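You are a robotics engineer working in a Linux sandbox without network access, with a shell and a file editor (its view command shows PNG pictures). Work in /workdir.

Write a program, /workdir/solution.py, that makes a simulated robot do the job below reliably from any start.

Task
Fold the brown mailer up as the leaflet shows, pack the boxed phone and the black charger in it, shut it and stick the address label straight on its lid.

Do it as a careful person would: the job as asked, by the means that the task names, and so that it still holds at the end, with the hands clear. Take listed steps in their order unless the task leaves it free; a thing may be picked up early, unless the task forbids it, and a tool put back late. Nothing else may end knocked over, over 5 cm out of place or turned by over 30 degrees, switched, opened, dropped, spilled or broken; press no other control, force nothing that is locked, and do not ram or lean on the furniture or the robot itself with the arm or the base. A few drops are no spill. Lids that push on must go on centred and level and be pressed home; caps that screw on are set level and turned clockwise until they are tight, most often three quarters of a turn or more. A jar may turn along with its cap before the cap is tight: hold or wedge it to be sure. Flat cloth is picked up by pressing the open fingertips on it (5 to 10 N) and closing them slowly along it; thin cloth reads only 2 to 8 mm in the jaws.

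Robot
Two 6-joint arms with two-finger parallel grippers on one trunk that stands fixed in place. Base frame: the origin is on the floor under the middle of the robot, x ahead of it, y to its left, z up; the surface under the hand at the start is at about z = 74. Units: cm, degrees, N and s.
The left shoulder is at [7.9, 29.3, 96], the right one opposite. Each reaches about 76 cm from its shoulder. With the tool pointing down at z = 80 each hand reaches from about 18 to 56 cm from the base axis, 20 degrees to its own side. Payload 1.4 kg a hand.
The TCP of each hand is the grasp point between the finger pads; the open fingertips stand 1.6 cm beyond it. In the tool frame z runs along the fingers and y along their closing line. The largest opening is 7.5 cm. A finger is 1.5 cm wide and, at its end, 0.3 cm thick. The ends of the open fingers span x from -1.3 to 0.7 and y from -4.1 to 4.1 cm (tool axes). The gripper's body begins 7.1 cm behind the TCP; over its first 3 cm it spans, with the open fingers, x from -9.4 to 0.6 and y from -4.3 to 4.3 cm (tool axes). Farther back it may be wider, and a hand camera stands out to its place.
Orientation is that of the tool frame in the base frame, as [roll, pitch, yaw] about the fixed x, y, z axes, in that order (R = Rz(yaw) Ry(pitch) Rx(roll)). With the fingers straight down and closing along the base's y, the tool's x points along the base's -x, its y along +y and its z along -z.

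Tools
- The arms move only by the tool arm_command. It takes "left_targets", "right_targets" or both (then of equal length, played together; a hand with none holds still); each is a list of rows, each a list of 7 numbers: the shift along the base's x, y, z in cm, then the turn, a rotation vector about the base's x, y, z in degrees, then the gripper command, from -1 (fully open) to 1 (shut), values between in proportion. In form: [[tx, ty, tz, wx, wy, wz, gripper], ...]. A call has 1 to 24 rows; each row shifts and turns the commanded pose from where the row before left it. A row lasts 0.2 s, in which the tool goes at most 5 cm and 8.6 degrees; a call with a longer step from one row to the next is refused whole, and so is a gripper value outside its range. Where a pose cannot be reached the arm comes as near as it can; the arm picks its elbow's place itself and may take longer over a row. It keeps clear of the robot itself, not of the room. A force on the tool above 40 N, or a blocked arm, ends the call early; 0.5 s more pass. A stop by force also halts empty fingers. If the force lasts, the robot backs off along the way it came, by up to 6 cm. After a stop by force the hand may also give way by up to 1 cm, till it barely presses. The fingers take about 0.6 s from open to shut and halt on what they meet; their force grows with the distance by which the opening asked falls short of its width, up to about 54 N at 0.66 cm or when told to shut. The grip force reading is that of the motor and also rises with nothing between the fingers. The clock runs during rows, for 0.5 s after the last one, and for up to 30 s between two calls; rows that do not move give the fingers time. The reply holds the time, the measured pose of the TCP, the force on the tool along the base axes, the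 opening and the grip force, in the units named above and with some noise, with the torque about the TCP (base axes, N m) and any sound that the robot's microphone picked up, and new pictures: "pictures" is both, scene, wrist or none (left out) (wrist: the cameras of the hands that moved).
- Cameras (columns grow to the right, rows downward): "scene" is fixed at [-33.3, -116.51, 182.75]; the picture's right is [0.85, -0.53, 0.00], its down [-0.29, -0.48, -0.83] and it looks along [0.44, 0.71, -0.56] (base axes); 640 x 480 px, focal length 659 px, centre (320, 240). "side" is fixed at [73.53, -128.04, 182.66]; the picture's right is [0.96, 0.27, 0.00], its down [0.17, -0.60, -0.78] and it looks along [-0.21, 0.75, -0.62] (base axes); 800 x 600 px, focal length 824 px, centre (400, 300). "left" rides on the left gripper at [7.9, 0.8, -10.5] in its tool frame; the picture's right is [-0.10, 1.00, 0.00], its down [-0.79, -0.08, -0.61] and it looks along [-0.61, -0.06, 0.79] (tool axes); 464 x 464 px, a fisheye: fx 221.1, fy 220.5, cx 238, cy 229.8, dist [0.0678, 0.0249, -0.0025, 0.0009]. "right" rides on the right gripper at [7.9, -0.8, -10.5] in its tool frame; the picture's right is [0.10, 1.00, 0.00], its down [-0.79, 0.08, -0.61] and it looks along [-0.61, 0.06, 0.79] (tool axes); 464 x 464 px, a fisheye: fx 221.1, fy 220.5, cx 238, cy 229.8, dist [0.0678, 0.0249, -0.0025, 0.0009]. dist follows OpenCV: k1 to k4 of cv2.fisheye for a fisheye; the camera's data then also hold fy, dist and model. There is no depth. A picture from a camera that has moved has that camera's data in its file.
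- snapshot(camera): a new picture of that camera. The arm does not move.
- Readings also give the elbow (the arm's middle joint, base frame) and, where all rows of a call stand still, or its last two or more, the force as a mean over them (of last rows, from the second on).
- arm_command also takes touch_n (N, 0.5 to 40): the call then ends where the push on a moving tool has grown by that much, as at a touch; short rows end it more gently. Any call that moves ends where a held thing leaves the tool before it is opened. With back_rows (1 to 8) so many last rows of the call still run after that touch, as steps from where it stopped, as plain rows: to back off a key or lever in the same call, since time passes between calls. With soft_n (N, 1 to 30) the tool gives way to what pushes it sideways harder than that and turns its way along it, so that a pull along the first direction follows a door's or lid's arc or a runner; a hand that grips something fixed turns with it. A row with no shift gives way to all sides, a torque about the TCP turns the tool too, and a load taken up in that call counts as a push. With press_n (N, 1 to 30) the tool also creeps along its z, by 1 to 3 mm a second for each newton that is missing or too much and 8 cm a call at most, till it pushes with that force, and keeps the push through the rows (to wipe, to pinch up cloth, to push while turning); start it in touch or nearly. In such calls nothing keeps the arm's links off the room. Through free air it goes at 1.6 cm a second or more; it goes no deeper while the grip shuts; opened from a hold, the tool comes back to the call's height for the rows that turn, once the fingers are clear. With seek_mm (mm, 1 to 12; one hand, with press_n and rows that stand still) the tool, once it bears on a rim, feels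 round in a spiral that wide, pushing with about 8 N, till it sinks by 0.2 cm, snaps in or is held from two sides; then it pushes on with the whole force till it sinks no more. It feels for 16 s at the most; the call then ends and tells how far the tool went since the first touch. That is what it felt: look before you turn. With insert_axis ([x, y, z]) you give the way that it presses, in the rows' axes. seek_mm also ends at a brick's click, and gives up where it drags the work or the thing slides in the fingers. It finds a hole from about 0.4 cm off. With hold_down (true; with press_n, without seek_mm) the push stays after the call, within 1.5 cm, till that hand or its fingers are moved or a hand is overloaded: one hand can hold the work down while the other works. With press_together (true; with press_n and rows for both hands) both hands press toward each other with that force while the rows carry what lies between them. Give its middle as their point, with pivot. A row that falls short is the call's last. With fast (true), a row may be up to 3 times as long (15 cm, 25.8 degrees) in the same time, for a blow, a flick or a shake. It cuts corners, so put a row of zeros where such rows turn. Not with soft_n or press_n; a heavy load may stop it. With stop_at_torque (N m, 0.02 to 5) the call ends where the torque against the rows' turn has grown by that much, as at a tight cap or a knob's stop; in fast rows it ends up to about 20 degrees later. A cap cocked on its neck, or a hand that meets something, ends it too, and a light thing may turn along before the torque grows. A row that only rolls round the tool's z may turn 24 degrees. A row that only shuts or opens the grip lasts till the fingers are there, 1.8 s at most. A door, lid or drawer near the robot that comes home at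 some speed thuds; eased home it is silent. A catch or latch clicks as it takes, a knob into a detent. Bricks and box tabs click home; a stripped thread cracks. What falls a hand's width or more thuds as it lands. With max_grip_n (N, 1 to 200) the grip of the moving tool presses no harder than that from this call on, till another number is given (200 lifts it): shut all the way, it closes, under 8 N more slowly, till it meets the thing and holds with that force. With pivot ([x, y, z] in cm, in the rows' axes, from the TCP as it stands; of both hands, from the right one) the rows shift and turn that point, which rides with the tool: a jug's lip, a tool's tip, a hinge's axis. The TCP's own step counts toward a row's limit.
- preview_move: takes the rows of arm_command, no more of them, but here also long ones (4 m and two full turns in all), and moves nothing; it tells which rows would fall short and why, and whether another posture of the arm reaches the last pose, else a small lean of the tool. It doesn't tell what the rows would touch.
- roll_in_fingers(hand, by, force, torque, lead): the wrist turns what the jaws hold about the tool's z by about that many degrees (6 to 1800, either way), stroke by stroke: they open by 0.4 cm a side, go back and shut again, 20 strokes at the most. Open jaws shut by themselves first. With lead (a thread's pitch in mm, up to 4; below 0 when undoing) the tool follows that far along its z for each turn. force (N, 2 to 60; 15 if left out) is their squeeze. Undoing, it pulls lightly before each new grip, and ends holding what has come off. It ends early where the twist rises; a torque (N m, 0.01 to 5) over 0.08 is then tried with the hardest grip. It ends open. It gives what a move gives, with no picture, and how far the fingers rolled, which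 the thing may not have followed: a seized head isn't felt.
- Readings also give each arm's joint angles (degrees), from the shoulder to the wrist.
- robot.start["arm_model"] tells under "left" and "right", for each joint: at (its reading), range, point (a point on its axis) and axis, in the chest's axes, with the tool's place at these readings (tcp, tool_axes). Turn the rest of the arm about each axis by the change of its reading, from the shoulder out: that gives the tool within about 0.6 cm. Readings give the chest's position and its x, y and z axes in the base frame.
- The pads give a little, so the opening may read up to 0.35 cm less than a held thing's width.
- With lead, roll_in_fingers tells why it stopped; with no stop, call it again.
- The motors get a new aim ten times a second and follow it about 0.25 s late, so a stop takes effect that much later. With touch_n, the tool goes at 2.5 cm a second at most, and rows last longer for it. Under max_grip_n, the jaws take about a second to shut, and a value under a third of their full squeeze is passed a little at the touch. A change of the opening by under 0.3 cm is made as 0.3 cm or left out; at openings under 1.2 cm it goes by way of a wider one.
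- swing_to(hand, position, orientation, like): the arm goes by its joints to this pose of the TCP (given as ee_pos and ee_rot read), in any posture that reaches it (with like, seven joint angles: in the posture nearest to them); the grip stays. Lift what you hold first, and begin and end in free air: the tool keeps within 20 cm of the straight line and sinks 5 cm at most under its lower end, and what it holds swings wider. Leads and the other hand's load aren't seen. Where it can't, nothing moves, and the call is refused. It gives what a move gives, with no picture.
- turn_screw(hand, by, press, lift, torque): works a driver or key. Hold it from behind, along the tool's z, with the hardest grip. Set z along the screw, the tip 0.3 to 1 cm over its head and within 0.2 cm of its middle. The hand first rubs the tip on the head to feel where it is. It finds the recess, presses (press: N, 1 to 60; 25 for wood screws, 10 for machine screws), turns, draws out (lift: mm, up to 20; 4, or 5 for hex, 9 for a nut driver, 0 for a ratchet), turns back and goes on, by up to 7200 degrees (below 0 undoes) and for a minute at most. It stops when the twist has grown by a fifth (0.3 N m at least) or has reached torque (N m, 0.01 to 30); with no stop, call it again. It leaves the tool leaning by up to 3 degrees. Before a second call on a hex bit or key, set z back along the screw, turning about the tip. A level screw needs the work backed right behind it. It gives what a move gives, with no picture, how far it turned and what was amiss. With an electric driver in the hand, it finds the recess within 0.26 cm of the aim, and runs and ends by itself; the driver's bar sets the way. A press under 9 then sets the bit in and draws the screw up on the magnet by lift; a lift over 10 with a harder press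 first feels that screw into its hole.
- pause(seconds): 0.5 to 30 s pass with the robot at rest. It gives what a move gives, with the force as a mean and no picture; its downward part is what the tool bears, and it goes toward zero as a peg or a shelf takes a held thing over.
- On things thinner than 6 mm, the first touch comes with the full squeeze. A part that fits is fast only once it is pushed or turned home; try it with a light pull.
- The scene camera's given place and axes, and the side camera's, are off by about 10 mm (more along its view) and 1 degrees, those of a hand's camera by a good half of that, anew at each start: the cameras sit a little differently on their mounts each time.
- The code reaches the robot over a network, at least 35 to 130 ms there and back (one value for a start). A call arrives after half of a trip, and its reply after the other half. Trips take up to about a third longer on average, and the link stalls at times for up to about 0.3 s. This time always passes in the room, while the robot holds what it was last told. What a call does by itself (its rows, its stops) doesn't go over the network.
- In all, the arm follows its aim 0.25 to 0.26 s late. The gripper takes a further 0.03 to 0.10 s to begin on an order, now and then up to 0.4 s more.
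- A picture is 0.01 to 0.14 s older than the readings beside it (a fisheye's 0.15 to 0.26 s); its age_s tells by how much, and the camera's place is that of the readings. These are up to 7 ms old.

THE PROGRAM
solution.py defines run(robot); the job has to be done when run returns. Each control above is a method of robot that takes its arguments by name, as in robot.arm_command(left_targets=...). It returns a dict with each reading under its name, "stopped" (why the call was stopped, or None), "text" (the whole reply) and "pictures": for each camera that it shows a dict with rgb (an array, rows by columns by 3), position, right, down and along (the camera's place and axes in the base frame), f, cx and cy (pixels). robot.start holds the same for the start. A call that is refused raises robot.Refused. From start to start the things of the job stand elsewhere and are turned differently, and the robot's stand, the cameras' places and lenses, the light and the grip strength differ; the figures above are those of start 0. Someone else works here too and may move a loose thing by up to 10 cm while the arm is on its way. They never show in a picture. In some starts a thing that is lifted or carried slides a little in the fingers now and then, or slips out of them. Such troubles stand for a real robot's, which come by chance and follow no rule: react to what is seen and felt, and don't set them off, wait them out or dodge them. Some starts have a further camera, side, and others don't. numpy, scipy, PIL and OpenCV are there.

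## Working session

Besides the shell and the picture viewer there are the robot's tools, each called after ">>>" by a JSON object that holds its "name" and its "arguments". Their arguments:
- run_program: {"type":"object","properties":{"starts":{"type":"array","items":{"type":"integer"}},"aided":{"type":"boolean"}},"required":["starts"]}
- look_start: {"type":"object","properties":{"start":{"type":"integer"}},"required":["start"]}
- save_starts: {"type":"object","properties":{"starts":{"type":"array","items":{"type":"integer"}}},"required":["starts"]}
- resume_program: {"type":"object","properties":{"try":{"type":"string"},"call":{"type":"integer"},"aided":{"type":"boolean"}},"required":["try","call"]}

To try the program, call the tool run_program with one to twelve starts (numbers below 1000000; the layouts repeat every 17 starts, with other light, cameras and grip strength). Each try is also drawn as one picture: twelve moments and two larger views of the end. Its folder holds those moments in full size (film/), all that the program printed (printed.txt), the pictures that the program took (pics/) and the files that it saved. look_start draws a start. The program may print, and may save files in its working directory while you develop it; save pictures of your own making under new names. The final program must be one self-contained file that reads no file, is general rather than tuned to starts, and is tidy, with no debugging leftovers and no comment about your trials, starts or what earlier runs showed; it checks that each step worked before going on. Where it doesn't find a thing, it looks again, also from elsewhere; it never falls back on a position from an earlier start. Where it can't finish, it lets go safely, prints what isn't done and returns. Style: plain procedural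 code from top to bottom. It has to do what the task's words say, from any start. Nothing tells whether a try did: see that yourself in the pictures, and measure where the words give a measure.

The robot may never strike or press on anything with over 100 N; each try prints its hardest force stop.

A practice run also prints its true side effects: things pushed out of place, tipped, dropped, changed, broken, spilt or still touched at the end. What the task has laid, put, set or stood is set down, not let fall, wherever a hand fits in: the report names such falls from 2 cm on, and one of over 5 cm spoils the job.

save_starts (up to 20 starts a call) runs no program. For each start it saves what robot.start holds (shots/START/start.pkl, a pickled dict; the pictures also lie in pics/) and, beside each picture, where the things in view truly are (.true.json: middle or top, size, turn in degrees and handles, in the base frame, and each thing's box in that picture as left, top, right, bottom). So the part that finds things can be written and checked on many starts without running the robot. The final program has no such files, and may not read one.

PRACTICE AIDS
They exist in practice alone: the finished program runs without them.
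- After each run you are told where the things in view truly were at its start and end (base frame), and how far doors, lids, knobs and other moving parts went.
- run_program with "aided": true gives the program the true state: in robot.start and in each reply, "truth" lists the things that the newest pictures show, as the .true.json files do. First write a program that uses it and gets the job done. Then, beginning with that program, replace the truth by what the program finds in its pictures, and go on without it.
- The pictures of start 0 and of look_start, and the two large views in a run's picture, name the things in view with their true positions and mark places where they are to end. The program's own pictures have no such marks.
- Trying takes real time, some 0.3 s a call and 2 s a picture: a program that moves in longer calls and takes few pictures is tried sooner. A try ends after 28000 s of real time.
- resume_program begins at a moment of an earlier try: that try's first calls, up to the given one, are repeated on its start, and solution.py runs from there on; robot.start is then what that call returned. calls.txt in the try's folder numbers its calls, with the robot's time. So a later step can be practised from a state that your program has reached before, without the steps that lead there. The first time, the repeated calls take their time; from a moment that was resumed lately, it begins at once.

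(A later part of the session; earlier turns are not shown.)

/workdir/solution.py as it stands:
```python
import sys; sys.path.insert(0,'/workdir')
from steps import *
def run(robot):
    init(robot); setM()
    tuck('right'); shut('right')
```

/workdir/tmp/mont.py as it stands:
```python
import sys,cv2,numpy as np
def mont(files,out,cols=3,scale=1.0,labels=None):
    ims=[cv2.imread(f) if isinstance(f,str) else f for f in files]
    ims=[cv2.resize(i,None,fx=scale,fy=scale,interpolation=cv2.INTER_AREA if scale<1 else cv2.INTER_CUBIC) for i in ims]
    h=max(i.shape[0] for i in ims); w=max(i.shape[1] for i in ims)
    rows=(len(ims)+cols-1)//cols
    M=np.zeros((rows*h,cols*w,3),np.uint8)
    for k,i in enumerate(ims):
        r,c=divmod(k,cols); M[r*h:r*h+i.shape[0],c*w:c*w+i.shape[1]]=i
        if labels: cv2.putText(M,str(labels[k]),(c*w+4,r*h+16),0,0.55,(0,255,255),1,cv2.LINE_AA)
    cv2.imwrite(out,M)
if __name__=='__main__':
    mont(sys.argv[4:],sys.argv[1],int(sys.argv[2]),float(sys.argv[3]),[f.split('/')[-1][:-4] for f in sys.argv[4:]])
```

```bash
cd /workdir; cat steps.py; cat tmp/s014.py; cat dry.py; cat tmp/v.py
```

```text
from lib import *
def lift_edge(h,u,v0,L,fw,amax=50,F=8):
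    """friction-lift the edge of a flat panel hinged at v0, length L"""
    E=lambda r,z,a,F=None:T(h,(u,v0+r,z),Z(fw,a),w=5,f=O,F=F)
    land(h,E(L+1.4,0,15)); go(h,E(L+1.4,0,15,(0,0,-4)),v=1,hold=1)
    go(h,[E(L,0,15,(0,-2,-4)),E(L,0,15,(0,-F,-3))],v=1,hold=1); print('edge',tip(h,O))
    way=[]
    for a in np.linspace(0,amax,5)[1:]:
        c,n=cs(a); way.append(E(L*c,L*n+.7,15-a*.4,(0,-F*c,-F*n*.7)))
    go(h,way,v=5,w=8.5)
    go(h,[E(L+2,L,20),E(L+1.2,1,20)],v=3)
def front_start(h):
    hold(OT[h],(-2.5,.5,.3),Z(5,30),N=15)
    lift_edge(h,-8.6,9.53,5.07,-12); snap('side','rest')
    E=lambda r,z,a,F=None,w=5,fw=-12:T(h,(-8.6,9.53+r,z),Z(fw,a),w=w,f=O,F=F)
    way=[E(6.3,0,20,(0,0,-3)),E(4,0,20,(0,-3,-2)),E(3.3,1.0,20,(0,-2,0))]
    for a,r in ((40,3.3),(60,2.8),(75,2.4)):
        c,n=cs(a); way.append(E(r*c+.15,r*n+.15,20-a*.07,(0,-1.5*n,1.5*c),fw=-12+a*.16))
    go(h,way,v=1.5,hold=1)
    c,n=cs(75)
    def W(a,w=0,f=None):
        Q=Ry(a); P=A(-5.42,0,.15)+Q@A(-3.6,9.53+2.2*c,2.2*n)
        return T(h,P,Q@A(*Z(0,15)),x=Q@A(-1,0,0),w=w,f=f)
    go(h,[W(0,w,O) for w in (4,3,2,1)],hold=1,max_grip_n=25); go(h,W(0),hold=4)
    go(h,[W(a) for a in (10,20,30,40)],hold=1); snap('side')
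    grip(h,G(4),n=3,max_grip_n=200); up(h,7); snap('side','released')
def front_push(h,v=3.5):
    E=lambda u,z,F=None,fw=12:dict(P=(u,v,z+.3),z=Z(fw,28),x=O,w=6,f=FR,F=F)
    p,R=meas(h); go(h,[(p+A(0,3,3),R,G(6)),hover(T(h,**E(-13.8,.4)),9),T(h,**E(-13.8,.4,fw=18))],v=4,w=8,hold=1)
    track(h,[E(-12.6,.2,fw=18),E(-11.5,.3,(1,0,0),18),E(-10.7,1.3,(2,0,1),18),E(-9.5,2.6,(3,0,1),16),E(-8,3.6,(3,0,1)),E(-6.5,4.2,(4,0,0)),E(-5,4.4,(4,0,0))],say='push'); snap('side')
    go(h,[T(h,**E(-8,5)),T(h,**E(-12,5))],v=2); snap('side','rest')
def front_flat(h,v=3.5):
    g=OT[h]; up(g,3); s.v['dz'][g]=0; hold(g,(2.4,.5,.3),Z(5,30),N=15)
    E=lambda u,z,F=None,fw=12:dict(P=(u,v,z+.3),z=Z(fw,28),x=O,w=6,f=FR,F=F)
    go(h,T(h,**E(-12,2.5)),v=2)
    track(h,[E(-10,2.5),E(-8,3.6,(3,0,0)),E(-6,4.4,(4,0,0)),E(-4.2,4.4,(4,0,-1)),E(-2.6,3.6,(3,0,-3)),E(-1.4,2.2,(2,0,-5)),E(-1,.7,(0,0,-7)),E(-1,.6,(0,0,-9))],say='flat'); snap('side')
    go(h,[T(h,**E(*a)) for a in ((-1,.9),(-2,3),(-4,5),(-7.5,6),(-9,10))],v=2); snap('side','released')
    up(g,9); park(); look('end')
def arc(h,pose,angle,a1,F=2.,step=14,Fmax=14,n=24,say='arc'):
    """push a panel round its crease; pose(a,F) gives the command, angle() the measured progress"""
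    a=angle()
    for i in range(n):
        go(h,pose(min(a+step,a1),F,a),v=1.2); b=angle()
        print(f"#{s.v['n']} {say} a {b:.0f} F {F:.1f}",tip(h,s.v.get('f')),A(*s.last[h+'_contact_force']).round(0),tip(OT[h],m=SG[h]),s.last.get('sound',''))
        if b>a1-4: break
        F=float(np.clip(F+(step-(b-a))*.2,1,Fmax)); a=b
    return F
def front_flat(h,v=3.5):
    g=OT[h]; up(g,3); s.v['dz'][g]=0; hold(g,(3.2,.5,.3),Z(5,30),N=13); s.v['f']=FR
    E=lambda u,z,F=None,fw=12:T(h,(u,v,z+.3),Z(fw,28),x=O,w=6,f=FR,F=F)
    def pose(a,F,a0):
        c,n=cs(a); c0,n0=cs(a0); return E(-5.42-4.9*c,.15+4.9*n,(F*n0,0,F*c0),fw=12-max(a-90,0)*.1)
    def angle():
        t=tip(h,FR); return np.degrees(np.arctan2(t[2]-.45,-5.42-t[0]))
    go(h,[E(-12,2.5),E(-10,2.5),E(-8.5,3.6,(2,0,0))],v=2)
    arc(h,pose,angle,135); snap('side'); arc(h,pose,angle,170,F=7,n=8)
    go(h,E(-.6,.6,(0,0,-11),4),v=1,hold=1); snap('side','flat')
    go(h,[E(*a) for a in ((-1,.9),(-2,3),(-4,5),(-7.5,6),(-9,10))],v=2); snap('side','released')
    up(g,9); park(); look('end')
def backpose(h,a,lean,F=None,w=0,hh=3.4,l=2.6,inw=0):
    c,n=cs(a); return T(h,(5.42+hh*c-l*n,9.53,.15+hh*n+l*c),Z(lean,inw),w=w,F=F)
def back_set(h,l0=1,l1=55):
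    go(h,hover(backpose(h,0,l0+8,w=4),6),v=5,w=8); go(h,backpose(h,0,l0,w=4),hold=1)
    grip(h,1,n=5,max_grip_n=30,say='grip')
    go(h,[backpose(h,a,l0+a,(0,0,-3)) for a in np.linspace(0,l1-l0,9)],hold=2,say='up'); snap('side')
    a=(l1-l0)*.35; go(h,[backpose(h,b,l0+b,(0,0,-1)) for b in np.linspace(l1-l0,a,5)],hold=1)
    grip(h,G(4),n=3,max_grip_n=200); up(h,8); look('released')
def front_chord(h,v=3.5):
    g=OT[h]; hold(g,(8,-.5,.3),Z(8,24),N=13); snap('side','tipped')
    E=lambda u,z,F=None,fw=15:dict(P=(u,v,z+.3),z=Z(fw,28),x=O,w=6,f=FR,F=F)
    go(h,[hover(T(h,**E(-13.8,1)),12),T(h,**E(-13.8,1))],v=4,w=8,hold=1)
    for a in (E(-11.5,1),E(-10.7,2.5),E(-9.6,5),E(-8.5,4.6,(3,0,-1),8),E(-7,3.8,(3,0,-2),0),E(-5.5,3.5,(4,0,-2),0)):
        go(h,T(h,**a),v=1); print(tip(h,FR),s.last[h+'_contact_force']); snap('side')
    go(h,[T(h,**E(-8,5)),T(h,**E(-12,7))],v=2); snap('side','rest')
def front_over(h,v=3.5):
    g=OT[h]; s.v['f']=None
    E=lambda u,z,F=None,fw=20:T(h,(u,v,z+.3),Z(fw,28),x=(-.1,1,0),F=F)
    go(h,[hover(E(-12.8,1.3,fw=3),12),E(-12.8,1.3,fw=3)],v=4,w=8); go(h,E(-10,1.5),v=1.5,hold=1); snap('side','under')
    t=lambda F=None:T(g,(2.6,.5,.3),Z(5,28),F=F)
    go(g,[hover(t(),12),hover(t(),2.5)],v=4,w=8,hold=1); go(g,[t(),t((0,0,-15))],v=.8,hold=1); snap('side','pressed')
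    def pose(a,F,a0):
        c,n=cs(a); c0,n0=cs(a0); return E(-5.42-4.7*c-.4*n,.15+4.7*n-.4*c,(F*n0,0,F*c0),fw=20-max(a-45,0)*.15)
    def angle():
        t=tip(h); return np.degrees(np.arctan2(t[2]-.45,-5.42-t[0]))+5
    arc(h,pose,angle,90); snap('side'); arc(h,pose,angle,135,F=3); snap('side'); arc(h,pose,angle,170,F=5,n=6)
    go(h,E(-.8,.6,(0,0,-11),2),v=1,hold=1); snap('side','flat')
    go(h,[E(*a,fw=8) for a in ((-1,.9),(-2,3),(-4,5),(-7.5,6),(-9,10))],v=2); snap('side','released')
    up(g,9); park(); look('end')
def front_over(h,v=3.5):
    g=OT[h]; s.v['f']=FR
    E=lambda u,z,F=None,fw=20:T(h,(u,v,z+.3),Z(fw,28),x=(-.1,1,0),w=6,f=FR,F=F)
    go(h,[hover(E(-13,3.2,fw=18),8),E(-13,3.2,fw=18)],v=3,w=8); snap('side','down'); go(h,[E(-11.3,3),E(-10,2.3)],v=1,hold=1); snap('side','under'); print(tip(h,FR))
    t=lambda F=None:T(g,(2.6,.5,.3),Z(5,28),F=F)
    go(g,[hover(t(),12),hover(t(),2.5)],v=4,w=8,hold=1); go(g,[t(),t((0,0,-4))],v=.8,hold=1); snap('side','pressed'); print(tip(h,FR),tip(g))
    go(g,t((0,0,-13)),v=.8,hold=1); snap('side','pressed'); print(tip(h,FR),tip(g))
    def pose(a,F,a0):
        c,n=cs(a); c0,n0=cs(a0); return E(-5.42-4.7*c-.3*n,.15+4.7*n-.3*c,(F*n0,0,F*c0),fw=20-max(a-45,0)*.15)
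    def angle():
        t=tip(h,FR); return np.degrees(np.arctan2(t[2]-.45,-5.42-t[0]))+4
    arc(h,pose,angle,90); snap('side'); arc(h,pose,angle,135,F=3); snap('side'); arc(h,pose,angle,170,F=5,n=6)
    go(h,E(-.8,.6,(0,0,-11),2),v=1,hold=1); snap('side','flat')
    go(h,[E(*a,fw=8) for a in ((-1,.9),(-2,3),(-4,5),(-7.5,6),(-9,10))],v=2); snap('side','released')
    up(g,9); park(); look('end')
def front_ear(h,z0=3.4):
    g=OT[h]; t=lambda F=None:T(g,(-.5,3,.3),Z(15,12),F=F)
    go(g,[hover(t(),12),hover(t(),2.5)],v=4,w=8,hold=1); go(g,[t(),t((0,0,-4)),t((0,0,-14))],v=.8,hold=1); look('held')
    def B(a,w,r=3.3,c=.6,F=0):
        co,n=cs(a); u=-5.42+r*n-c*co; v=9.53+r*co+c*n
        return T(h,(u,v,z0),Z(0,0),x=I,w=w,f=BK,F=A(co,-n,0)*F)
    go(h,[hover(B(-70,0),9),B(-70,0)],v=4,w=8,hold=1); snap('side','ready')
    go(h,[B(a,0,c=1,F=1.5) for a in (-40,-20,0,20,40,60)],v=1,hold=1); snap('side','60'); print(tip(h,BK))
    go(h,[B(65,w,c=1,F=1.5) for w in (2,4,6,7)]+[B(a,w,c=.8,F=1.5) for a,w in ((80,7),(100,7),(120,6))],v=1,hold=1); snap('side','120'); print(tip(h,BK))
    go(h,[B(a,w,c=.3,F=1) for a,w in ((135,4.5),(150,3),(165,2))],v=.7,hold=1); snap('side','165'); print(tip(h,BK))
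    go(h,T(h,(-5.25,6.2,z0),Z(0,0),x=I,w=0),v=.5,hold=4,say='pinch'); snap('side','pinched')
    go(h,[B(a,w,c=.3) for a,w in ((165,2),(140,4),(120,6))],v=1); go(h,hover(B(110,6.5),7),v=2); snap('side','free')
    up(g,9); park()
def front_ear(h,z0=3.4):
    g=OT[h]; t=lambda F=None:T(g,(-.5,3,.3),Z(15,12),F=F)
    go(g,[hover(t(),12),hover(t(),2.5)],v=4,w=8,hold=1); go(g,[t(),t((0,0,-4)),t((0,0,-14))],v=.8,hold=1); look('held')
    def B(a,w,r=3.3,F=0):
        co,n=cs(a); u=-5.42+r*n-.9*max(co,0)-.2*min(co,0); v=9.53+r*co+1.8*max(n,0)**2
        return T(h,(u,v,z0),Z(-5*max(co,0),22),x=(0,1,0),w=w,f=BK,F=A(co,-n,0)*F)
    go(h,[hover(B(-70,0),9),B(-70,0)],v=4,w=8,hold=1); snap('side','ready')
    go(h,[B(a,0,F=2) for a in (-40,-20,0,20,40,60)],v=1,hold=1); snap('side','60'); print(tip(h,BK))
    go(h,[B(65,w,F=2) for w in (2,4,6,7)]+[B(a,w,F=2) for a,w in ((80,7),(100,7),(120,6))],v=1,hold=1); snap('side','120'); print(tip(h,BK))
    go(h,[B(a,w,F=1) for a,w in ((135,4.5),(150,3),(165,2))],v=.7,hold=1); snap('side','165'); print(tip(h,BK))
    go(h,T(h,(-5.25,6.2,z0),Z(0,22),x=O,w=0),v=.5,hold=4,say='pinch'); snap('side','pinched')
    go(h,[B(a,w) for a,w in ((165,2),(140,4),(120,6))],v=1); go(h,hover(B(110,6.5),7),v=2); snap('side','free')
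    up(g,9); park()
def front_ear(h,z0=3.4,b=8):
    g=OT[h]; t=lambda F=None:T(g,(-.5,13,.3),Z(12,8),F=F)
    go(g,[hover(t(),12),hover(t(),2.5)],v=4,w=8,hold=1); go(g,[t(),t((0,0,-4)),t((0,0,-12))],v=.8,hold=1); look('held')
    Q=Ry(-b); o=A(-5.42,9.53,.15)
    def P(a,w,at=None,r=3.9):
        co,n=cs(a); ct,nt=cs(a if at is None else at)
        return T(h,o+Q@A(r*n,r*co,z0),Q@A(0,0,-1),x=Q@A(-nt,-ct,0),w=w,f=A(-ct,nt,0))
    go(h,[hover(P(-62,7.5,35,3.6),9),P(-62,7.5,35,3.6)],v=4,w=8,hold=1); snap('side','ready')
    go(h,[P(a,w,35,3.6) for a,w in ((-45,7),(-30,6),(-15,5),(0,4),(8,3),(15,2),(25,1),(35,.5))],v=1,hold=1,max_grip_n=25); go(h,P(35,0),hold=3,say='grip'); snap('side','grip')
    go(h,[P(a,0) for a in range(50,101,10)],w=8,hold=1,say='100'); snap('side','100')
    go(h,[P(a,0) for a in range(110,151,10)],w=8,hold=1,say='150'); snap('side','150')
    go(h,[P(a,0) for a in range(140,89,-10)],w=8); go(h,P(90,3),hold=1,max_grip_n=200); go(h,hover(P(90,3),6)); snap('side','rest')
    def B(a,w,r=3.3,F=0):
        co,n=cs(a); u=-5.42+r*n-.9*max(co,0)-.2*min(co,0); v=9.53+r*co+1.8*max(n,0)**2
        return T(h,(u,v,z0),Z(0,22),x=(0,1,0),w=w,f=BK,F=A(co,-n,0)*F)
    go(h,[hover(B(65,7),7),B(65,7)],v=3,w=8); snap('side','ready')
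    go(h,[B(a,w,F=1) for a,w in ((80,7),(100,7),(120,6),(135,4.5),(150,3),(165,2))],v=.8,hold=1); snap('side','165'); print(tip(h,BK))
    go(h,T(h,(-5.25,6.2,z0),Z(0,22),x=O,w=0),v=.5,hold=4,say='pinch'); snap('side','pinched')
    go(h,[B(a,w) for a,w in ((165,2),(140,4),(120,6),(90,7))],v=1); go(h,hover(B(80,7),7),v=2); snap('side','free')
    up(g,9); park()
def press(g,P,z,N=12,m=None):
    t=lambda F=None:T(g,P,z,F=F,m=m)
    go(g,[hover(t(),12),hover(t(),3)],v=4,w=8,hold=1); go(g,[t(),t((0,0,-4)),t((0,0,-N))],v=.8,hold=1)
def back_up(h,a0=18,a1=85,l0=-4,l1=38):
    g=OT[h]; press(g,(-.5,13,.3),Z(12,8),14); look('held')
    bp=lambda a,lean,F=None,w=0:backpose(h,a,lean,F,w,hh=3.2,l=3.3)
    go(h,hover(bp(a0,l0+8,w=4),6),v=5,w=8); go(h,bp(a0,l0,w=4),hold=1)
    grip(h,1,n=5,max_grip_n=20,say='grip')
    way=[bp(a,l0+a-a0,(0,0,-2)) for a in np.linspace(a0,a0+l1-l0,7)]
    go(h,way,hold=1,say='turned'); snap('side'); print(tip(h))
    way=[]
    for a in np.linspace(a0+l1-l0,a1,5):
        c,n=cs(a+46); way.append(bp(a,l1,(-5*n,0,5*c-3)))
    go(h,way,hold=1,v=1,say='pivot'); snap('side'); print(tip(h))
    go(h,bp(a1,l1,(0,0,-6)),hold=3,max_grip_n=200,v=1); up(g,9); snap('side','alone'); print(tip(h))
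    s.v['bp']=(a1,l1)
def back_up(h,a1=86,mid=48):
    g=OT[h]; o,Q=frame()
    bp=lambda h,a,lean,F=None,w=0:backpose(h,a,lean,F,w,hh=3.3,l=3.)
    go(g,hover(bp(g,0,8,w=4),6),v=5,w=8); go(g,bp(g,0,-2,w=4),hold=1)
    grip(g,1,n=5,max_grip_n=200,say='grip')
    go(g,[bp(g,a,a-2,(0,0,-3)) for a in np.linspace(0,mid+2,8)],hold=1,say='turned'); look('mid')
    l0=38-(a1-mid)
    go(h,hover(bp(h,mid,l0+8,w=4),6),v=5,w=8); go(h,bp(h,mid,l0,w=4),hold=1); grip(h,1,n=5,max_grip_n=200,say='grip')
    grip(g,G(4),n=3); p,R=meas(g); go(g,(p-R[:,2]*7+UP*2,R,G(4))); park(g)
    go(h,[bp(h,a,l0+a-mid,(0,0,-3)) for a in np.linspace(mid,a1+3,7)],hold=1,say='turned'); look('up'); print(tip(h))
def turn(h,P,w,n=4,t=(0,0,0),m=None):
    """commands turning hand h about mailer point P by rotation vector w (mailer frame, left-hand form)"""
    o,Q=frame(); m=SG[h] if m is None else m; M=A(1,m,1); c=o+Q@(A(*P)*M); w=Q@(A(*w)*M*m); p,R,g=cmd(h)
    return [(c+rv(w*k)@(p-c)+Q@(A(*t)*M)*k,rv(w*k)@R,g) for k in np.linspace(0,1,n+1)[1:]]
def side_up(h,u=-1.):
    g=OT[h]; keep=tuple(cmd(g))
    go(g,turn(g,(0,9.85,0),(-6,0,0)),hold=1); snap('side','rolled')
    E=lambda v,z,F=None,lam=20:T(h,(u,v,z),Z(15,lam),w=6,f=O,F=F)
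    go(h,[hover(E(25.3,2.2),10),E(25.3,2.2)],v=4,w=8); go(h,E(22.6,1.6),v=1,hold=1); snap('side','under')
    way=[]
    for a in (20,30,40):
        c,n=cs(a); way.append(E(9.85+12*c+.3*n,12*n-.3*c,(0,-1.5*n,1.5*c)))
    move(**{h:way,g:keep},v=1.2,hold=1); snap('side','40')
    way=[]
    for a in range(50,111,10):
        c,n=cs(a); way.append(E(9.85+11.3*c+.3*n,11.3*n-.3*c,(0,-1.5*n,1.5*c)))
    go(h,way,v=1.5,hold=1); snap('side','110')
    go(h,[E(12,11.5),E(17,10),E(21,11),E(22,18)],v=2.5); look('rest')
def side_roll(h,u=-1.5):
    def B(psi,lam,w,F=3.,r=4.3,c0=(9.5,6.65)):
        c,n=cs(psi); return T(h,(u,c0[0]+r*c+.45*n,c0[1]+r*n-.45*c),Z(22/cs(lam)[0]**.8,lam),w=w,f=I,F=A(0,-n,c)*F)
    go(h,[hover(B(50,45,2,0,c0=(17.5,4.5)),6),B(50,45,2,0,c0=(17.5,4.5))],v=4,w=8,hold=1)
    go(h,[B(70,48,4,1,c0=(14.5,5.3)),B(85,52,6,1,c0=(12,6.3)),B(100,55,7,2),B(120,55,7),B(135,52,7)],v=1.2,hold=1); snap('side','135'); print(tip(h,I))
    go(h,[B(150,46,6.7),B(165,40,6.4),B(180,32,6)],v=1,hold=1); snap('side','180'); print(tip(h,I))
    go(h,[B(195,24,5.6,2),B(210,16,5,1),B(225,10,4.2,1)],v=1,hold=1); snap('side','225'); print(tip(h,I))
    go(h,[B(240,5,3.2,0),B(255,0,2.2,0),B(270,0,1.2,0)],v=.7,hold=1,say='270'); snap('side','270')
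    grip(h,1,n=4,say='pinch'); snap('side','pinched')
def side_roll(h,u=-1.5):
    def B(psi,lam,w,F=3.,r=4.3,c0=(9.5,6.65)):
        c,n=cs(psi); return T(h,(u,c0[0]+r*c+.45*n,c0[1]+r*n-.45*c),Z(22/cs(lam)[0]**.8,lam),w=w,f=I,F=A(0,-n,c)*F)
    go(h,[hover(B(50,45,2,0,c0=(17.5,4.5)),6),B(50,45,2,0,c0=(17.5,4.5))],v=4,w=8,hold=1)
    go(h,[B(70,48,4,1,c0=(14.5,5.3)),B(85,52,6,1,c0=(12,6.3)),B(100,55,7,2),B(120,55,7),B(135,52,7),B(150,46,6.7),B(165,40,6.4),B(180,32,6)],v=1.2,hold=1); snap('side','180'); print(tip(h,I))
    go(h,[B(195,24,5.6,2),B(210,16,5,1),B(225,10,4.2,1),B(240,5,3.4,0)],v=1,hold=1); snap('side','240'); print(tip(h,I))
    P=lambda z,w,v,F=None:T(h,(u,v,z),Z(22,0),w=w,F=F)
    go(h,P(1.1,3.2,8.7),v=.5,hold=1); go(h,[P(1.1,2.2,9.1),P(1.1,0,9.5)],v=.5,hold=4,say='pinch'); snap('side'); print(tip(h))
    P0=tip(h); grip(h,1,n=4,max_grip_n=10)
    for N in (8,16,20,24):
        r=go(h,T(h,P0,Z(22,0),F=(0,0,-N)),v=1,hold=1,say=str(N))
        if r.get('heard'): break
    go(h,T(h,tip(h),Z(22,0)),v=1); snap('side','home')
def wall_hold(h):
    P=lambda w,F=None:T(h,(-1.5,9.53,3.6),Z(22,0),w=w,F=F)
    go(h,[hover(P(4),7),P(4)],hold=1,max_grip_n=200); go(h,P(0),hold=4); go(h,P(0,(0,0,-4)),hold=1,v=1)
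def let_go(h):
    grip(h,G(4),n=3,max_grip_n=200); p,R=meas(h); go(h,(p-R[:,2]*7+UP*2,R,G(4)))
def pack(h,name,wid,hh,z0,lam=12,fw=6,v=0):
    t=s.v['truth'][name]; c=A(*t['centre']); yaw=(t['yaw']+60)%180-60; print(t)
    R=Rz(yaw)@tool(Z(lam,0),(-1,0,0)); P=A(c[0],c[1],74.35); p=P-R[:,2]*1.6
    go(h,[(p+UP*9,R,-1)],v=5,w=8); go(h,(p,R,-1),hold=1); go(h,(p,R,1),hold=4,max_grip_n=25,say='grip'); go(h,(p+UP*13,R,1),v=3)
    E=lambda z,w=0:T(h,(-.3,v,z),Z(fw,lam),x=O,w=w)
    go(h,[hover(E(z0+.4),12)],v=5,w=8,hold=1); snap(h); go(h,E(z0+.4),v=1.5,hold=1,say='in'); snap(h); print(tip(h))
    go(h,E(z0+.4,wid+.8),hold=3,max_grip_n=200); go(h,hover(E(z0+.4,wid+.8),12),v=2); look('packed'); print(s.v['truth'][name])
def away(h):
    go(h,T(h,(-2,32,20),Z(10,0),w=7.5),v=5,w=8.5)
def pack(h,name,wid,hh,z0,lam=12,fw=8,v=0):
    t=s.v['truth'][name]; c=A(*t['centre']); yaw=(t['yaw']+60)%180-60; print(t)
    R=Rz(yaw)@tool(Z(lam,0),(-1,0,0)); P=A(c[0],c[1],74.35); p=P-R[:,2]*1.6
    go(h,[(p+UP*9,R,-1)],v=5,w=8); go(h,(p,R,-1),hold=1); go(h,(p,R,1),hold=4,max_grip_n=25,say='grip'); go(h,(p+UP*13,R,1),v=3)
    E=lambda z,w=0,u=-.5,v=v:T(h,(u,v,z),Z(fw,lam),x=O,w=w)
    go(h,[E(13,u=-4,v=24),E(11,u=-4),E(9,u=-1)],v=5,w=8,hold=1); snap(h); go(h,E(z0+.4),v=1.5,hold=1,say='in'); snap(h); print(tip(h))
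    go(h,E(z0+.4,wid+.8),hold=3,max_grip_n=200); go(h,[E(9,wid+.8,u=-1),E(12,wid+.8,u=-4),E(13,u=-4,v=24,w=7.5)],v=3); look('packed'); print(s.v['truth'][name])
def pack(h,name,wid,hh,z0,lam=8,fw=0,v=0):
    t=s.v['truth'][name]; c=A(*t['centre']); yaw=(t['yaw']+60)%180-60
    R=Rz(yaw)@tool(Z(lam,0),(-1,0,0)); P=A(c[0],c[1],74.2); p=P-R[:,2]*1.6
    go(h,[(p+UP*9,R,-1)],v=5,w=8); go(h,(p,R,-1),hold=1); go(h,(p,R,1),hold=4,max_grip_n=200,say='grip'); go(h,(p+UP*2.5,R,1),v=1.5)
    E=lambda z,w=0,u=0,v=v:T(h,(u,v,z),Z(fw,lam),x=O,w=w)
    go(h,[E(3,u=-2,v=22),E(10,u=-2,v=21),E(9.5,u=-2),E(8.5)],v=3,w=8,hold=1); snap(h); go(h,E(z0+.2),v=1.5,hold=1,say='in'); snap(h); print(tip(h))
    go(h,E(z0+.2,wid+.5),hold=3); go(h,[E(9,wid+.5),E(12,wid+.5,u=-3),E(13,u=-4,v=24,w=7.5)],v=3); look('packed'); print(s.v['truth'][name])
HU,HZ=5.42,6.65
def flap_pose(h,fold,phi,w=0,P=0,lam=30,v=4.8,sd=2.8):
    """pinch on the flap with the lid folded by fold and the flap by phi"""
    Q1=Ry(-fold); Q2=Ry(-fold-phi); c,n=cs(lam)
    return T(h,A(HU,v,HZ)+Q1@A(0,0,10.5)+Q2@A(0,0,sd),Q2@A(0,-n,-c),x=O,w=w,F=Q1@A(0,0,-P))
def flap_hold(g):
    go(g,[flap_pose(g,-1.5,5,5,v=v) for v in (22,4.8)],v=4,w=8,hold=1); grip(g,1,n=5,max_grip_n=200); go(g,flap_pose(g,-1.5,5,0,4),v=1,hold=1,say='flap')
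def flap_leave(g):
    grip(g,G(4),n=3); go(g,flap_pose(g,-1.5,5,4,v=22),v=4)
def wing(h,z0=12.5,lam=58):
    def W(a,w,F=0,r=3.7,c=.7):
        co,n=cs(a); return T(h,(HU+.2-r*n+c*co,8.63+r*co+c*n,z0),Z(0,lam),x=O,w=w,f=FR,F=A(-co,-n,0)*F)
    t=W(0,2,c=2.5); far=W(0,2,r=10,c=2.5)
    go(h,[hover(far,6),far,t],v=4,w=8,hold=1); snap('side','ready')
    go(h,[W(a,w,F) for a,w,F in ((0,2,0),(20,3,1.5),(40,5,2),(60,6.5,2.5),(80,7,2.5),(100,7,3))],v=1,hold=1); snap('side','100'); print(tip(h,FR),tip(OT[h]))
    go(h,[W(a,w,F) for a,w,F in ((120,6,3),(135,4.5,2),(150,3,1),(165,2,0))],v=.8,hold=1); snap('side','165'); print(tip(h,FR),tip(OT[h]))
    go(h,T(h,(HU,5,z0),Z(0,lam),x=O,w=0),v=.5,hold=4,say='pinch'); snap('side','pinched')
    go(h,[W(a,w) for a,w in ((165,2),(140,4.5),(120,6.5),(90,7.5),(70,7.5))]+[W(60,7.5,r=9)],v=1.5); snap('side','free')
def flap_fold(h,back=40,phi=115):
    go(h,[flap_pose(h,-back*k,phi*k,0,4) for k in np.linspace(0,1,13)[1:]],w=8,hold=1,say='folded'); snap('side','folded')
    go(h,[flap_pose(h,-back+(back-5)*k,phi+(55-phi)*k,0,4-3*k) for k in np.linspace(0,1,7)[1:]],w=8,hold=1); snap('side','back')
    grip(h,G(4),n=3); p,R=meas(h); go(h,(p-R[:,2]*5,R,G(4))); look('rest')
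def D(psi,lam):
    c,n=cs(psi); cl,nl=cs(lam); return n,-c*nl,-c*cl
def backstop(g):
    B=lambda u,v,z,a=-14:T(g,(u,v,z),D(a,48),x=O)
    go(g,[B(8,22,14,0),B(8,14,6,-8),B(7.5,2,3.5),B(6,2,3.5)],v=3,w=8,hold=1,say='stop')
def tuck(h,sd=3.3,phi0=51):
    def C(fold,phi,N,fw,off=.3):
        Q1=Ry(-fold); Q2=Ry(-fold-phi)
        return T(h,A(HU,-2,HZ)+Q1@A(0,0,10.5)+Q2@A(off,0,sd),D(fw,40),x=O,F=Q2@A(-N,0,0))
    t=C(0,phi0,0,15,2); go(h,[(t[0]+A(-3,-6,4),)+t[1:],t],v=3,w=8,hold=1); snap('side','ready')
    for way in (((0,phi0,0,15),(15,phi0+8,1,18),(30,phi0+18,1.5,25)),((42,80,2.5,35),(48,95,3.5,45)),((50,105,4,50),(50,114,4.5,55)),((58,114,4.5,55),(68,112,4,55))):
        go(h,[C(*a) for a in way],v=1,hold=1); snap('side',str(way[-1])); print(tip(h),tip(OT[h]))
    p,R=meas(h); go(h,(p-R[:,2]*5,R,1),v=2); snap('side','free')
def tuck(h):
    def C(fold,phi,fw,w,sd=4,N=1.,off=.3):
        Q1=Ry(-fold); Q2=Ry(-fold-phi)
        return T(h,A(HU,-1,HZ)+Q1@A(0,0,10.5)+Q2@A(off,0,sd),D(fw,30),x=O,w=w,f=FR,F=Q2@A(-N,0,0)+Q1@A(-N,0,0))
    t=C(0,52,8,6,N=0,off=2); go(h,[(t[0]+A(-3,-6,3),)+t[1:],t],v=3,w=8,hold=1); snap('side','ready')
    for way in (((0,55,8,6,3.5,0),(10,75,8,6,3.5,.3),(20,92,8,6,3.5,.5)),((28,98,14,5),(36,102,22,4.2),(44,108,35,4)),((50,114,45,4),),((58,114,52,3.9),(65,112,55,3.7)),((72,106,55,2.6,3),(78,100,50,1.5,1.8))):
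        go(h,[C(*a) for a in way],v=1,hold=1); snap('side',str(way[-1])); print(tip(h,FR),tip(OT[h]))
    p,R=meas(h); go(h,(p-R[:,2]*3+UP*4,R,1),v=2); snap('side','free')
def shut(h):
    P=lambda z,F=None:T(h,(-3.5,0,z),D(10,25),x=O,F=F)
    go(h,P(13),hold=1); go(h,[P(6.8),P(6.8,(0,0,-5))],v=1,hold=1); snap('side','pressed'); go(h,P(14),v=2); snap('side','free')
def tuck(h,lam=22):
    def C(fold,phi,fw,w,sd=4.2,N=1.5,off=.3):
        Q1=Ry(-fold); Q2=Ry(-fold-phi)
        return T(h,A(HU,0,HZ)+Q1@A(0,0,10.5)+Q2@A(off,0,sd),D(fw,lam),x=O,w=w,f=FR,F=(0,0,-N))
    t=C(0,52,12,7,N=0,off=1.5); go(h,[(t[0]+A(-3,-6,1),)+t[1:],t],v=3,w=8,hold=1); snap('side','ready')
    for way in (((0,60,10,7,4.4,0),(2,80,7,7,4.2,.3),(6,102,4,6.5,4.2,.5)),((18,108,4,4.8),(32,114,6,4.6)),((46,120,12,4.4),),((56,120,18,4.4),(63,118,24,4.4)),((72,106,30,4.4,2.6),(80,100,30,4,1.3))):
        go(h,[C(*a) for a in way],v=1,hold=1); snap('side',str(way[-1])); print(tip(h,FR))
    up(h,7); snap('side','free')
import sys; sys.path.insert(0,'/workdir')
from lib import *
O=(0,1,0); I=(0,-1,0)
def ear(h,F,amax):
    hold(OT[h],(8,6,.3),Z(15,10))
    E=lambda r,z,a,F=None,w=5:T(h,(7.8,9.53+r,z),Z(12,a),w=w,f=O,F=F)
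    go(h,hover(E(6.3,0,15),3),v=5,w=8,hold=1); go(h,E(6.3,0,15,(0,0,-4)),v=1,hold=1,say='down')
    go(h,E(5.07,0,15,(0,-F,-3)),v=1,hold=1,say='push'); print(tip(h,O))
    way=[]
    for a in np.linspace(0,amax,5)[1:]:
        c,n=cs(a); way.append(E(5.07*c,5.07*n+.7,15-a*.4,(0,-F*c,-F*n*.7)))
    go(h,way,v=5,w=8.5,say='lift'); print(tip(h,O)); snap('side','lifted')
    go(h,[E(7,5,25),E(6.3,1,25)],v=3); snap('side','rest')
    way=[E(6.3,0,25,(0,0,-3)),E(4,0,25,(0,-3,-2)),E(3.3,1.2,25,(0,-2,0))]
    for a in range(40,161,20):
        c,n=cs(a); way.append(E(3.6*c,3.6*n+.3,25-a*.06,(0,-1.5*n,1.5*c)))
    way.append(E(-3.6,.6,15,(0,0,-8)))
    go(h,way,v=1.5,hold=1,say='over'); print(tip(h,O)); snap('side','flat')
    go(h,[E(-1,6,15),E(2,9,15)]); up(OT[h],8); look('done')
def run(robot):
    init(robot)
    drag(A(36,4,74))
    ear('left',8,45)
    ear('right',8,60)
# dry run: python dry.py RUN CALL  (fake robot that follows commands; prints reach / collision warnings only)
import sys,os,pickle,glob,io,contextlib,runpy
sys.path.insert(0,'/workdir'); os.makedirs('/tmp/dry',exist_ok=True); os.chdir('/tmp/dry')
from lib import *
import dev
X=np.array([[0,.3,1,.7],[-1,.7,-2,1.3],[-3,1,-5,2],[7.9,0,-10.5,2.5],[-7.5,2.5,-8.5,2],[-1,2.5,-8.5,2],[-3,0,-13,3.5],[-3,0,-18,3.5],[-8,0,-12,2.5],[3,0,-13,1.5],[-3,0,-23,3.5]],float)
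C=np.vstack([X[:,:3],X[:,:3]*[1,-1,1]]); RR=np.r_[X[:,3],X[:,3]]
np.set_printoptions(legacy='1.25')
def balls(p,R,g):
    c=C.copy(); w=(1-g)*3.75/2; c[:3,1]+=w; c[len(X):len(X)+3,1]-=w; return p+c@R.T
class Fake:
    def __init__(f):
        if len(sys.argv)>2:
            log=pickle.load(open(glob.glob(f'/workdir/runs/{sys.argv[1]}*/state.pkl')[0],'rb'))
            t=max(k for k in log if pickle.loads(log[k])['n']<=int(sys.argv[2])); v=pickle.loads(log[t]); open('/workdir/resume_from','w').write(sys.argv[1])
            f.st={h:list(v['cmd'][h]) for h in H}; model=v['model']; f.t=t; tr=[]
        else:
            n=sys.argv[1]; st=pickle.load(open(f'/workdir/shots/{n}/start.pkl','rb')); model=st['arm_model']; f.t=0
            f.st={h:[A(*st[h+'_ee_pos']),eul(st[h+'_ee_rot']),-1.] for h in H}
            import json; tr=[x for p in glob.glob(f'/workdir/shots/{n}/pics/*.true.json') for v in json.load(open(p)).values() if isinstance(v,list) for x in v]
        f.arm={h:Arm(model[h]) for h in H}; f.q={h:f.arm[h].ik(*f.st[h][:2])[0] for h in H}
        f.start=f.reply(0); f.start.update(arm_model=model,truth=tr)
    def reply(f,dt=1):
        f.t+=dt; r={'time':f.t,'stopped':None,'text':'','pictures':{c:{} for c in ('side','scene','left','right')}}
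        for h in H:
            p,R,g=f.st[h]; r.update({h+'_ee_pos':p,h+'_ee_rot':Rot.from_matrix(R).as_euler('xyz',degrees=True),h+'_contact_force':[0,0,0],h+'_mean force':[0,0,0],h+'_torque':[0,0,0],h+'_grip_force':0,h+'_gripper_width':(1-g)*3.75,h+'_joint angles':np.insert(f.q[h],2,0)})
        return r
    def snapshot(f,camera): return f.reply()
    def pause(f,seconds): return f.reply()
    def arm_command(f,**k):
        warn={}; n=max(len(k.get(h+'_targets',[])) for h in H)
        for i in range(n):
            for h in H:
                if h+'_targets' not in k: continue
                r=k[h+'_targets'][i]; p,R,g=f.st[h]; f.st[h]=[p+r[:3],rv(r[3:6])@R,r[6]]
                q,e=f.arm[h].ik(*f.st[h][:2],f.q[h]); f.q[h]=q if e<.2 else f.q[h]; b=balls(*f.st[h])
                if e>.2: warn[h+' reach']=(i,float(round(e,1)),q.round(0))
                c=platform(*f.st[h])
                if c<.7 and c<warn.get(h+' body',(0,9))[1]: warn[h+' body']=(i,round(c,1))
                lo=(b[:,2]-RR)[np.arange(len(b))%len(X)>2].min()-74
                if lo<.3: warn[h+' low']=(i,round(lo,1))
            d=np.linalg.norm(balls(*f.st['left'])[:,None]-balls(*f.st['right'])[None],axis=-1)-RR[:,None]-RR
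            for h in H:
                P=f.arm[h].fk(f.q[h])[2]; L=np.array([P[2]+(P[3]-P[2])*k for k in np.linspace(0,1,7)]+[P[4]])
                P=f.arm[OT[h]].fk(f.q[OT[h]])[2]; B=np.vstack([balls(*f.st[OT[h]]),[P[2]+(P[3]-P[2])*k for k in np.linspace(0,1,7)],[P[4]]])
                e=np.linalg.norm(L[:,None]-B[None],axis=-1)-4-np.r_[RR,[4]*8]
                if e.min()<4 and e.min()<warn.get(h+' arm',(0,9))[1]: warn[h+' arm']=(i,round(e.min(),1),np.unravel_index(e.argmin(),e.shape))
            if d.min()<.6 and d.min()<warn.get('hands',(0,9))[1]: warn['hands']=(i,round(d.min(),1),np.array(np.unravel_index(d.argmin(),d.shape))%len(X))
        if warn:
            import traceback; fr=[x for x in traceback.extract_stack() if x.filename.endswith(('steps.py','solution.py'))][-1]
            print(fr.name,fr.lineno,warn,file=sys.stderr)
        return f.reply()
import lib
def land(h,t,above=3): go(h,hover(t,above),v=5,w=8); go(h,t)
lib.land=land
with contextlib.redirect_stdout(io.StringIO()): runpy.run_path('/workdir/solution.py')['run'](Fake())
print('dry ok')
# usage: v.py run cam cols scale [from to] [crop x0 y0 x1 y1]
import glob,cv2,sys,os
sys.path.insert(0,'/workdir/tmp')
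from mont import mont
a=sys.argv
d=glob.glob(f'/workdir/runs/{a[1]}*')[0]
fs=sorted((f for c in a[2].split(',') for f in glob.glob(f'{d}/pics/*{c}.png')),key=lambda f:int(os.path.basename(f).split('_')[0]))
fs=[f for f in fs if not os.path.basename(f).startswith('000')]
if len(a)>6: fs=fs[int(a[5]):int(a[6])]
ims=[]
for f in fs:
    i=cv2.imread(f)
    if i.shape[0]==464: i=i[::-1,::-1].copy()
    if len(a)>7: x0,y0,x1,y1=map(int,a[7:11]); i=i[y0:y1,x0:x1]
    ims.append(i)
print(len(fs)); mont(ims,'/workdir/tmp/a.png',int(a[3]),float(a[4]),[os.path.basename(f)[:-4] for f in fs])
```

```bash
cd /workdir; ls runs | tail -20; ls tmp; cat runs/062*/printed.txt | tail -30; cat runs/062*/calls.txt | tail -20; python tmp/v.py 062 side 3 2 0 9 250 180 550 420
```

```text
043_start0
044_start0
045_start0
046_start0
047_start0
048_start0
049_start0
050_start0
051_start0
052_start0
053_start0
054_start0
055_start0
056_start0
057_start0
058_start0
059_start0
060_start0
061_start0
062_start0
a.png
b.png
fit_hb.py
fit_hh.py
mont.py
r.py
s014.py
s026.py
s032.py
s035.py
t.py
t1.py
t2.py
t3.py
v.py
resumed 390.0 389.9
#288 ready [side] M=(38.0, 5.9, 74.1, -92.0, 0) bw=89 l=-1 llw=92 lwt=82 rbe=90 riw=98 rlw=93 row=90 rwt=81 tf=51
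#290 (6, 102, 4, 6.5, 4.2, 0.5) [side] M=(38.0, 5.9, 74.1, -92.0, 0) bw=90 fw=90 l=8 llw=92 lwt=82 rbe=90 riw=98 rlw=93 row=90 rwt=81 tf=86
[ 0.37  0.11 17.3 ]
#292 (32, 114, 6, 4.6) [side] M=(38.0, 5.9, 74.1, -92.0, 0) bw=91 fw=90 l=29 llw=92 lwt=82 rbe=90 riw=98 rlw=93 row=90 rwt=81 tf=107
[-2.82 -0.03 13.14]
#294 (46, 120, 12, 4.4) [side] M=(38.0, 5.9, 74.1, -92.0, 0) bw=91 fw=90 l=44 liw=98 llw=92 lwt=82 riw=98 rlw=93 row=90 rwt=81 tf=117
[-3.25 -0.11 11.01]
#296 (63, 118, 24, 4.4) [side] M=(38.1, 5.9, 74.1, -92.0, 0) bw=91 fw=90 l=65 liw=98 llw=92 lwt=82 riw=98 rlw=93 row=90 rwt=81 tf=117
[-4.04 -0.23  8.11]
STOP stopped in row 4 (right hand): the held thing left the tool; the commanded pose is now the measured one
#298 (80, 100, 30, 4, 1.3) [side] M=(38.2, 5.9, 74.1, -92.0, 0) bw=91 fw=90 l=69 lfe=90 llw=92 lwt=82 riw=98 rlw=93 row=90 rwt=81 tf=116
[-4.23 -0.42  7.65]
#300 free [side] M=(38.4, 5.9, 74.1, -92.0, 0) bw=91 fw=89 l=40 lfe=90 llw=92 lwt=82 riw=98 rlw=93 row=90 rwt=81 tf=76
#303 pressed [side] M=(40.4, 5.8, 74.1, -89.0, 0) fw=89 l=48 lfe=90 liw=98 llw=92 lwt=82 riw=98 rlw=93 row=90 rwt=81 tf=88
#305 free [side] M=(40.4, 5.8, 74.1, -89.0, 0) fw=89 l=33 lfe=90 liw=98 llw=92 lwt=82 riw=98 rlw=93 row=90 rwt=81 tf=67
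289 390.0 s snapshot
290 392.4 s arm_command
291 392.4 s snapshot
292 394.9 s arm_command
293 394.9 s snapshot
294 397.1 s arm_command
295 397.2 s snapshot
296 399.2 s arm_command
297 399.3 s snapshot
298 400.9 s arm_command
299 401.0 s snapshot
300 402.7 s arm_command
301 402.8 s snapshot
302 403.8 s arm_command
303 403.9 s snapshot
304 405.5 s arm_command
305 408.3 s arm_command
306 408.3 s snapshot
307 410.0 s arm_command
308 410.1 s snapshot
9
```

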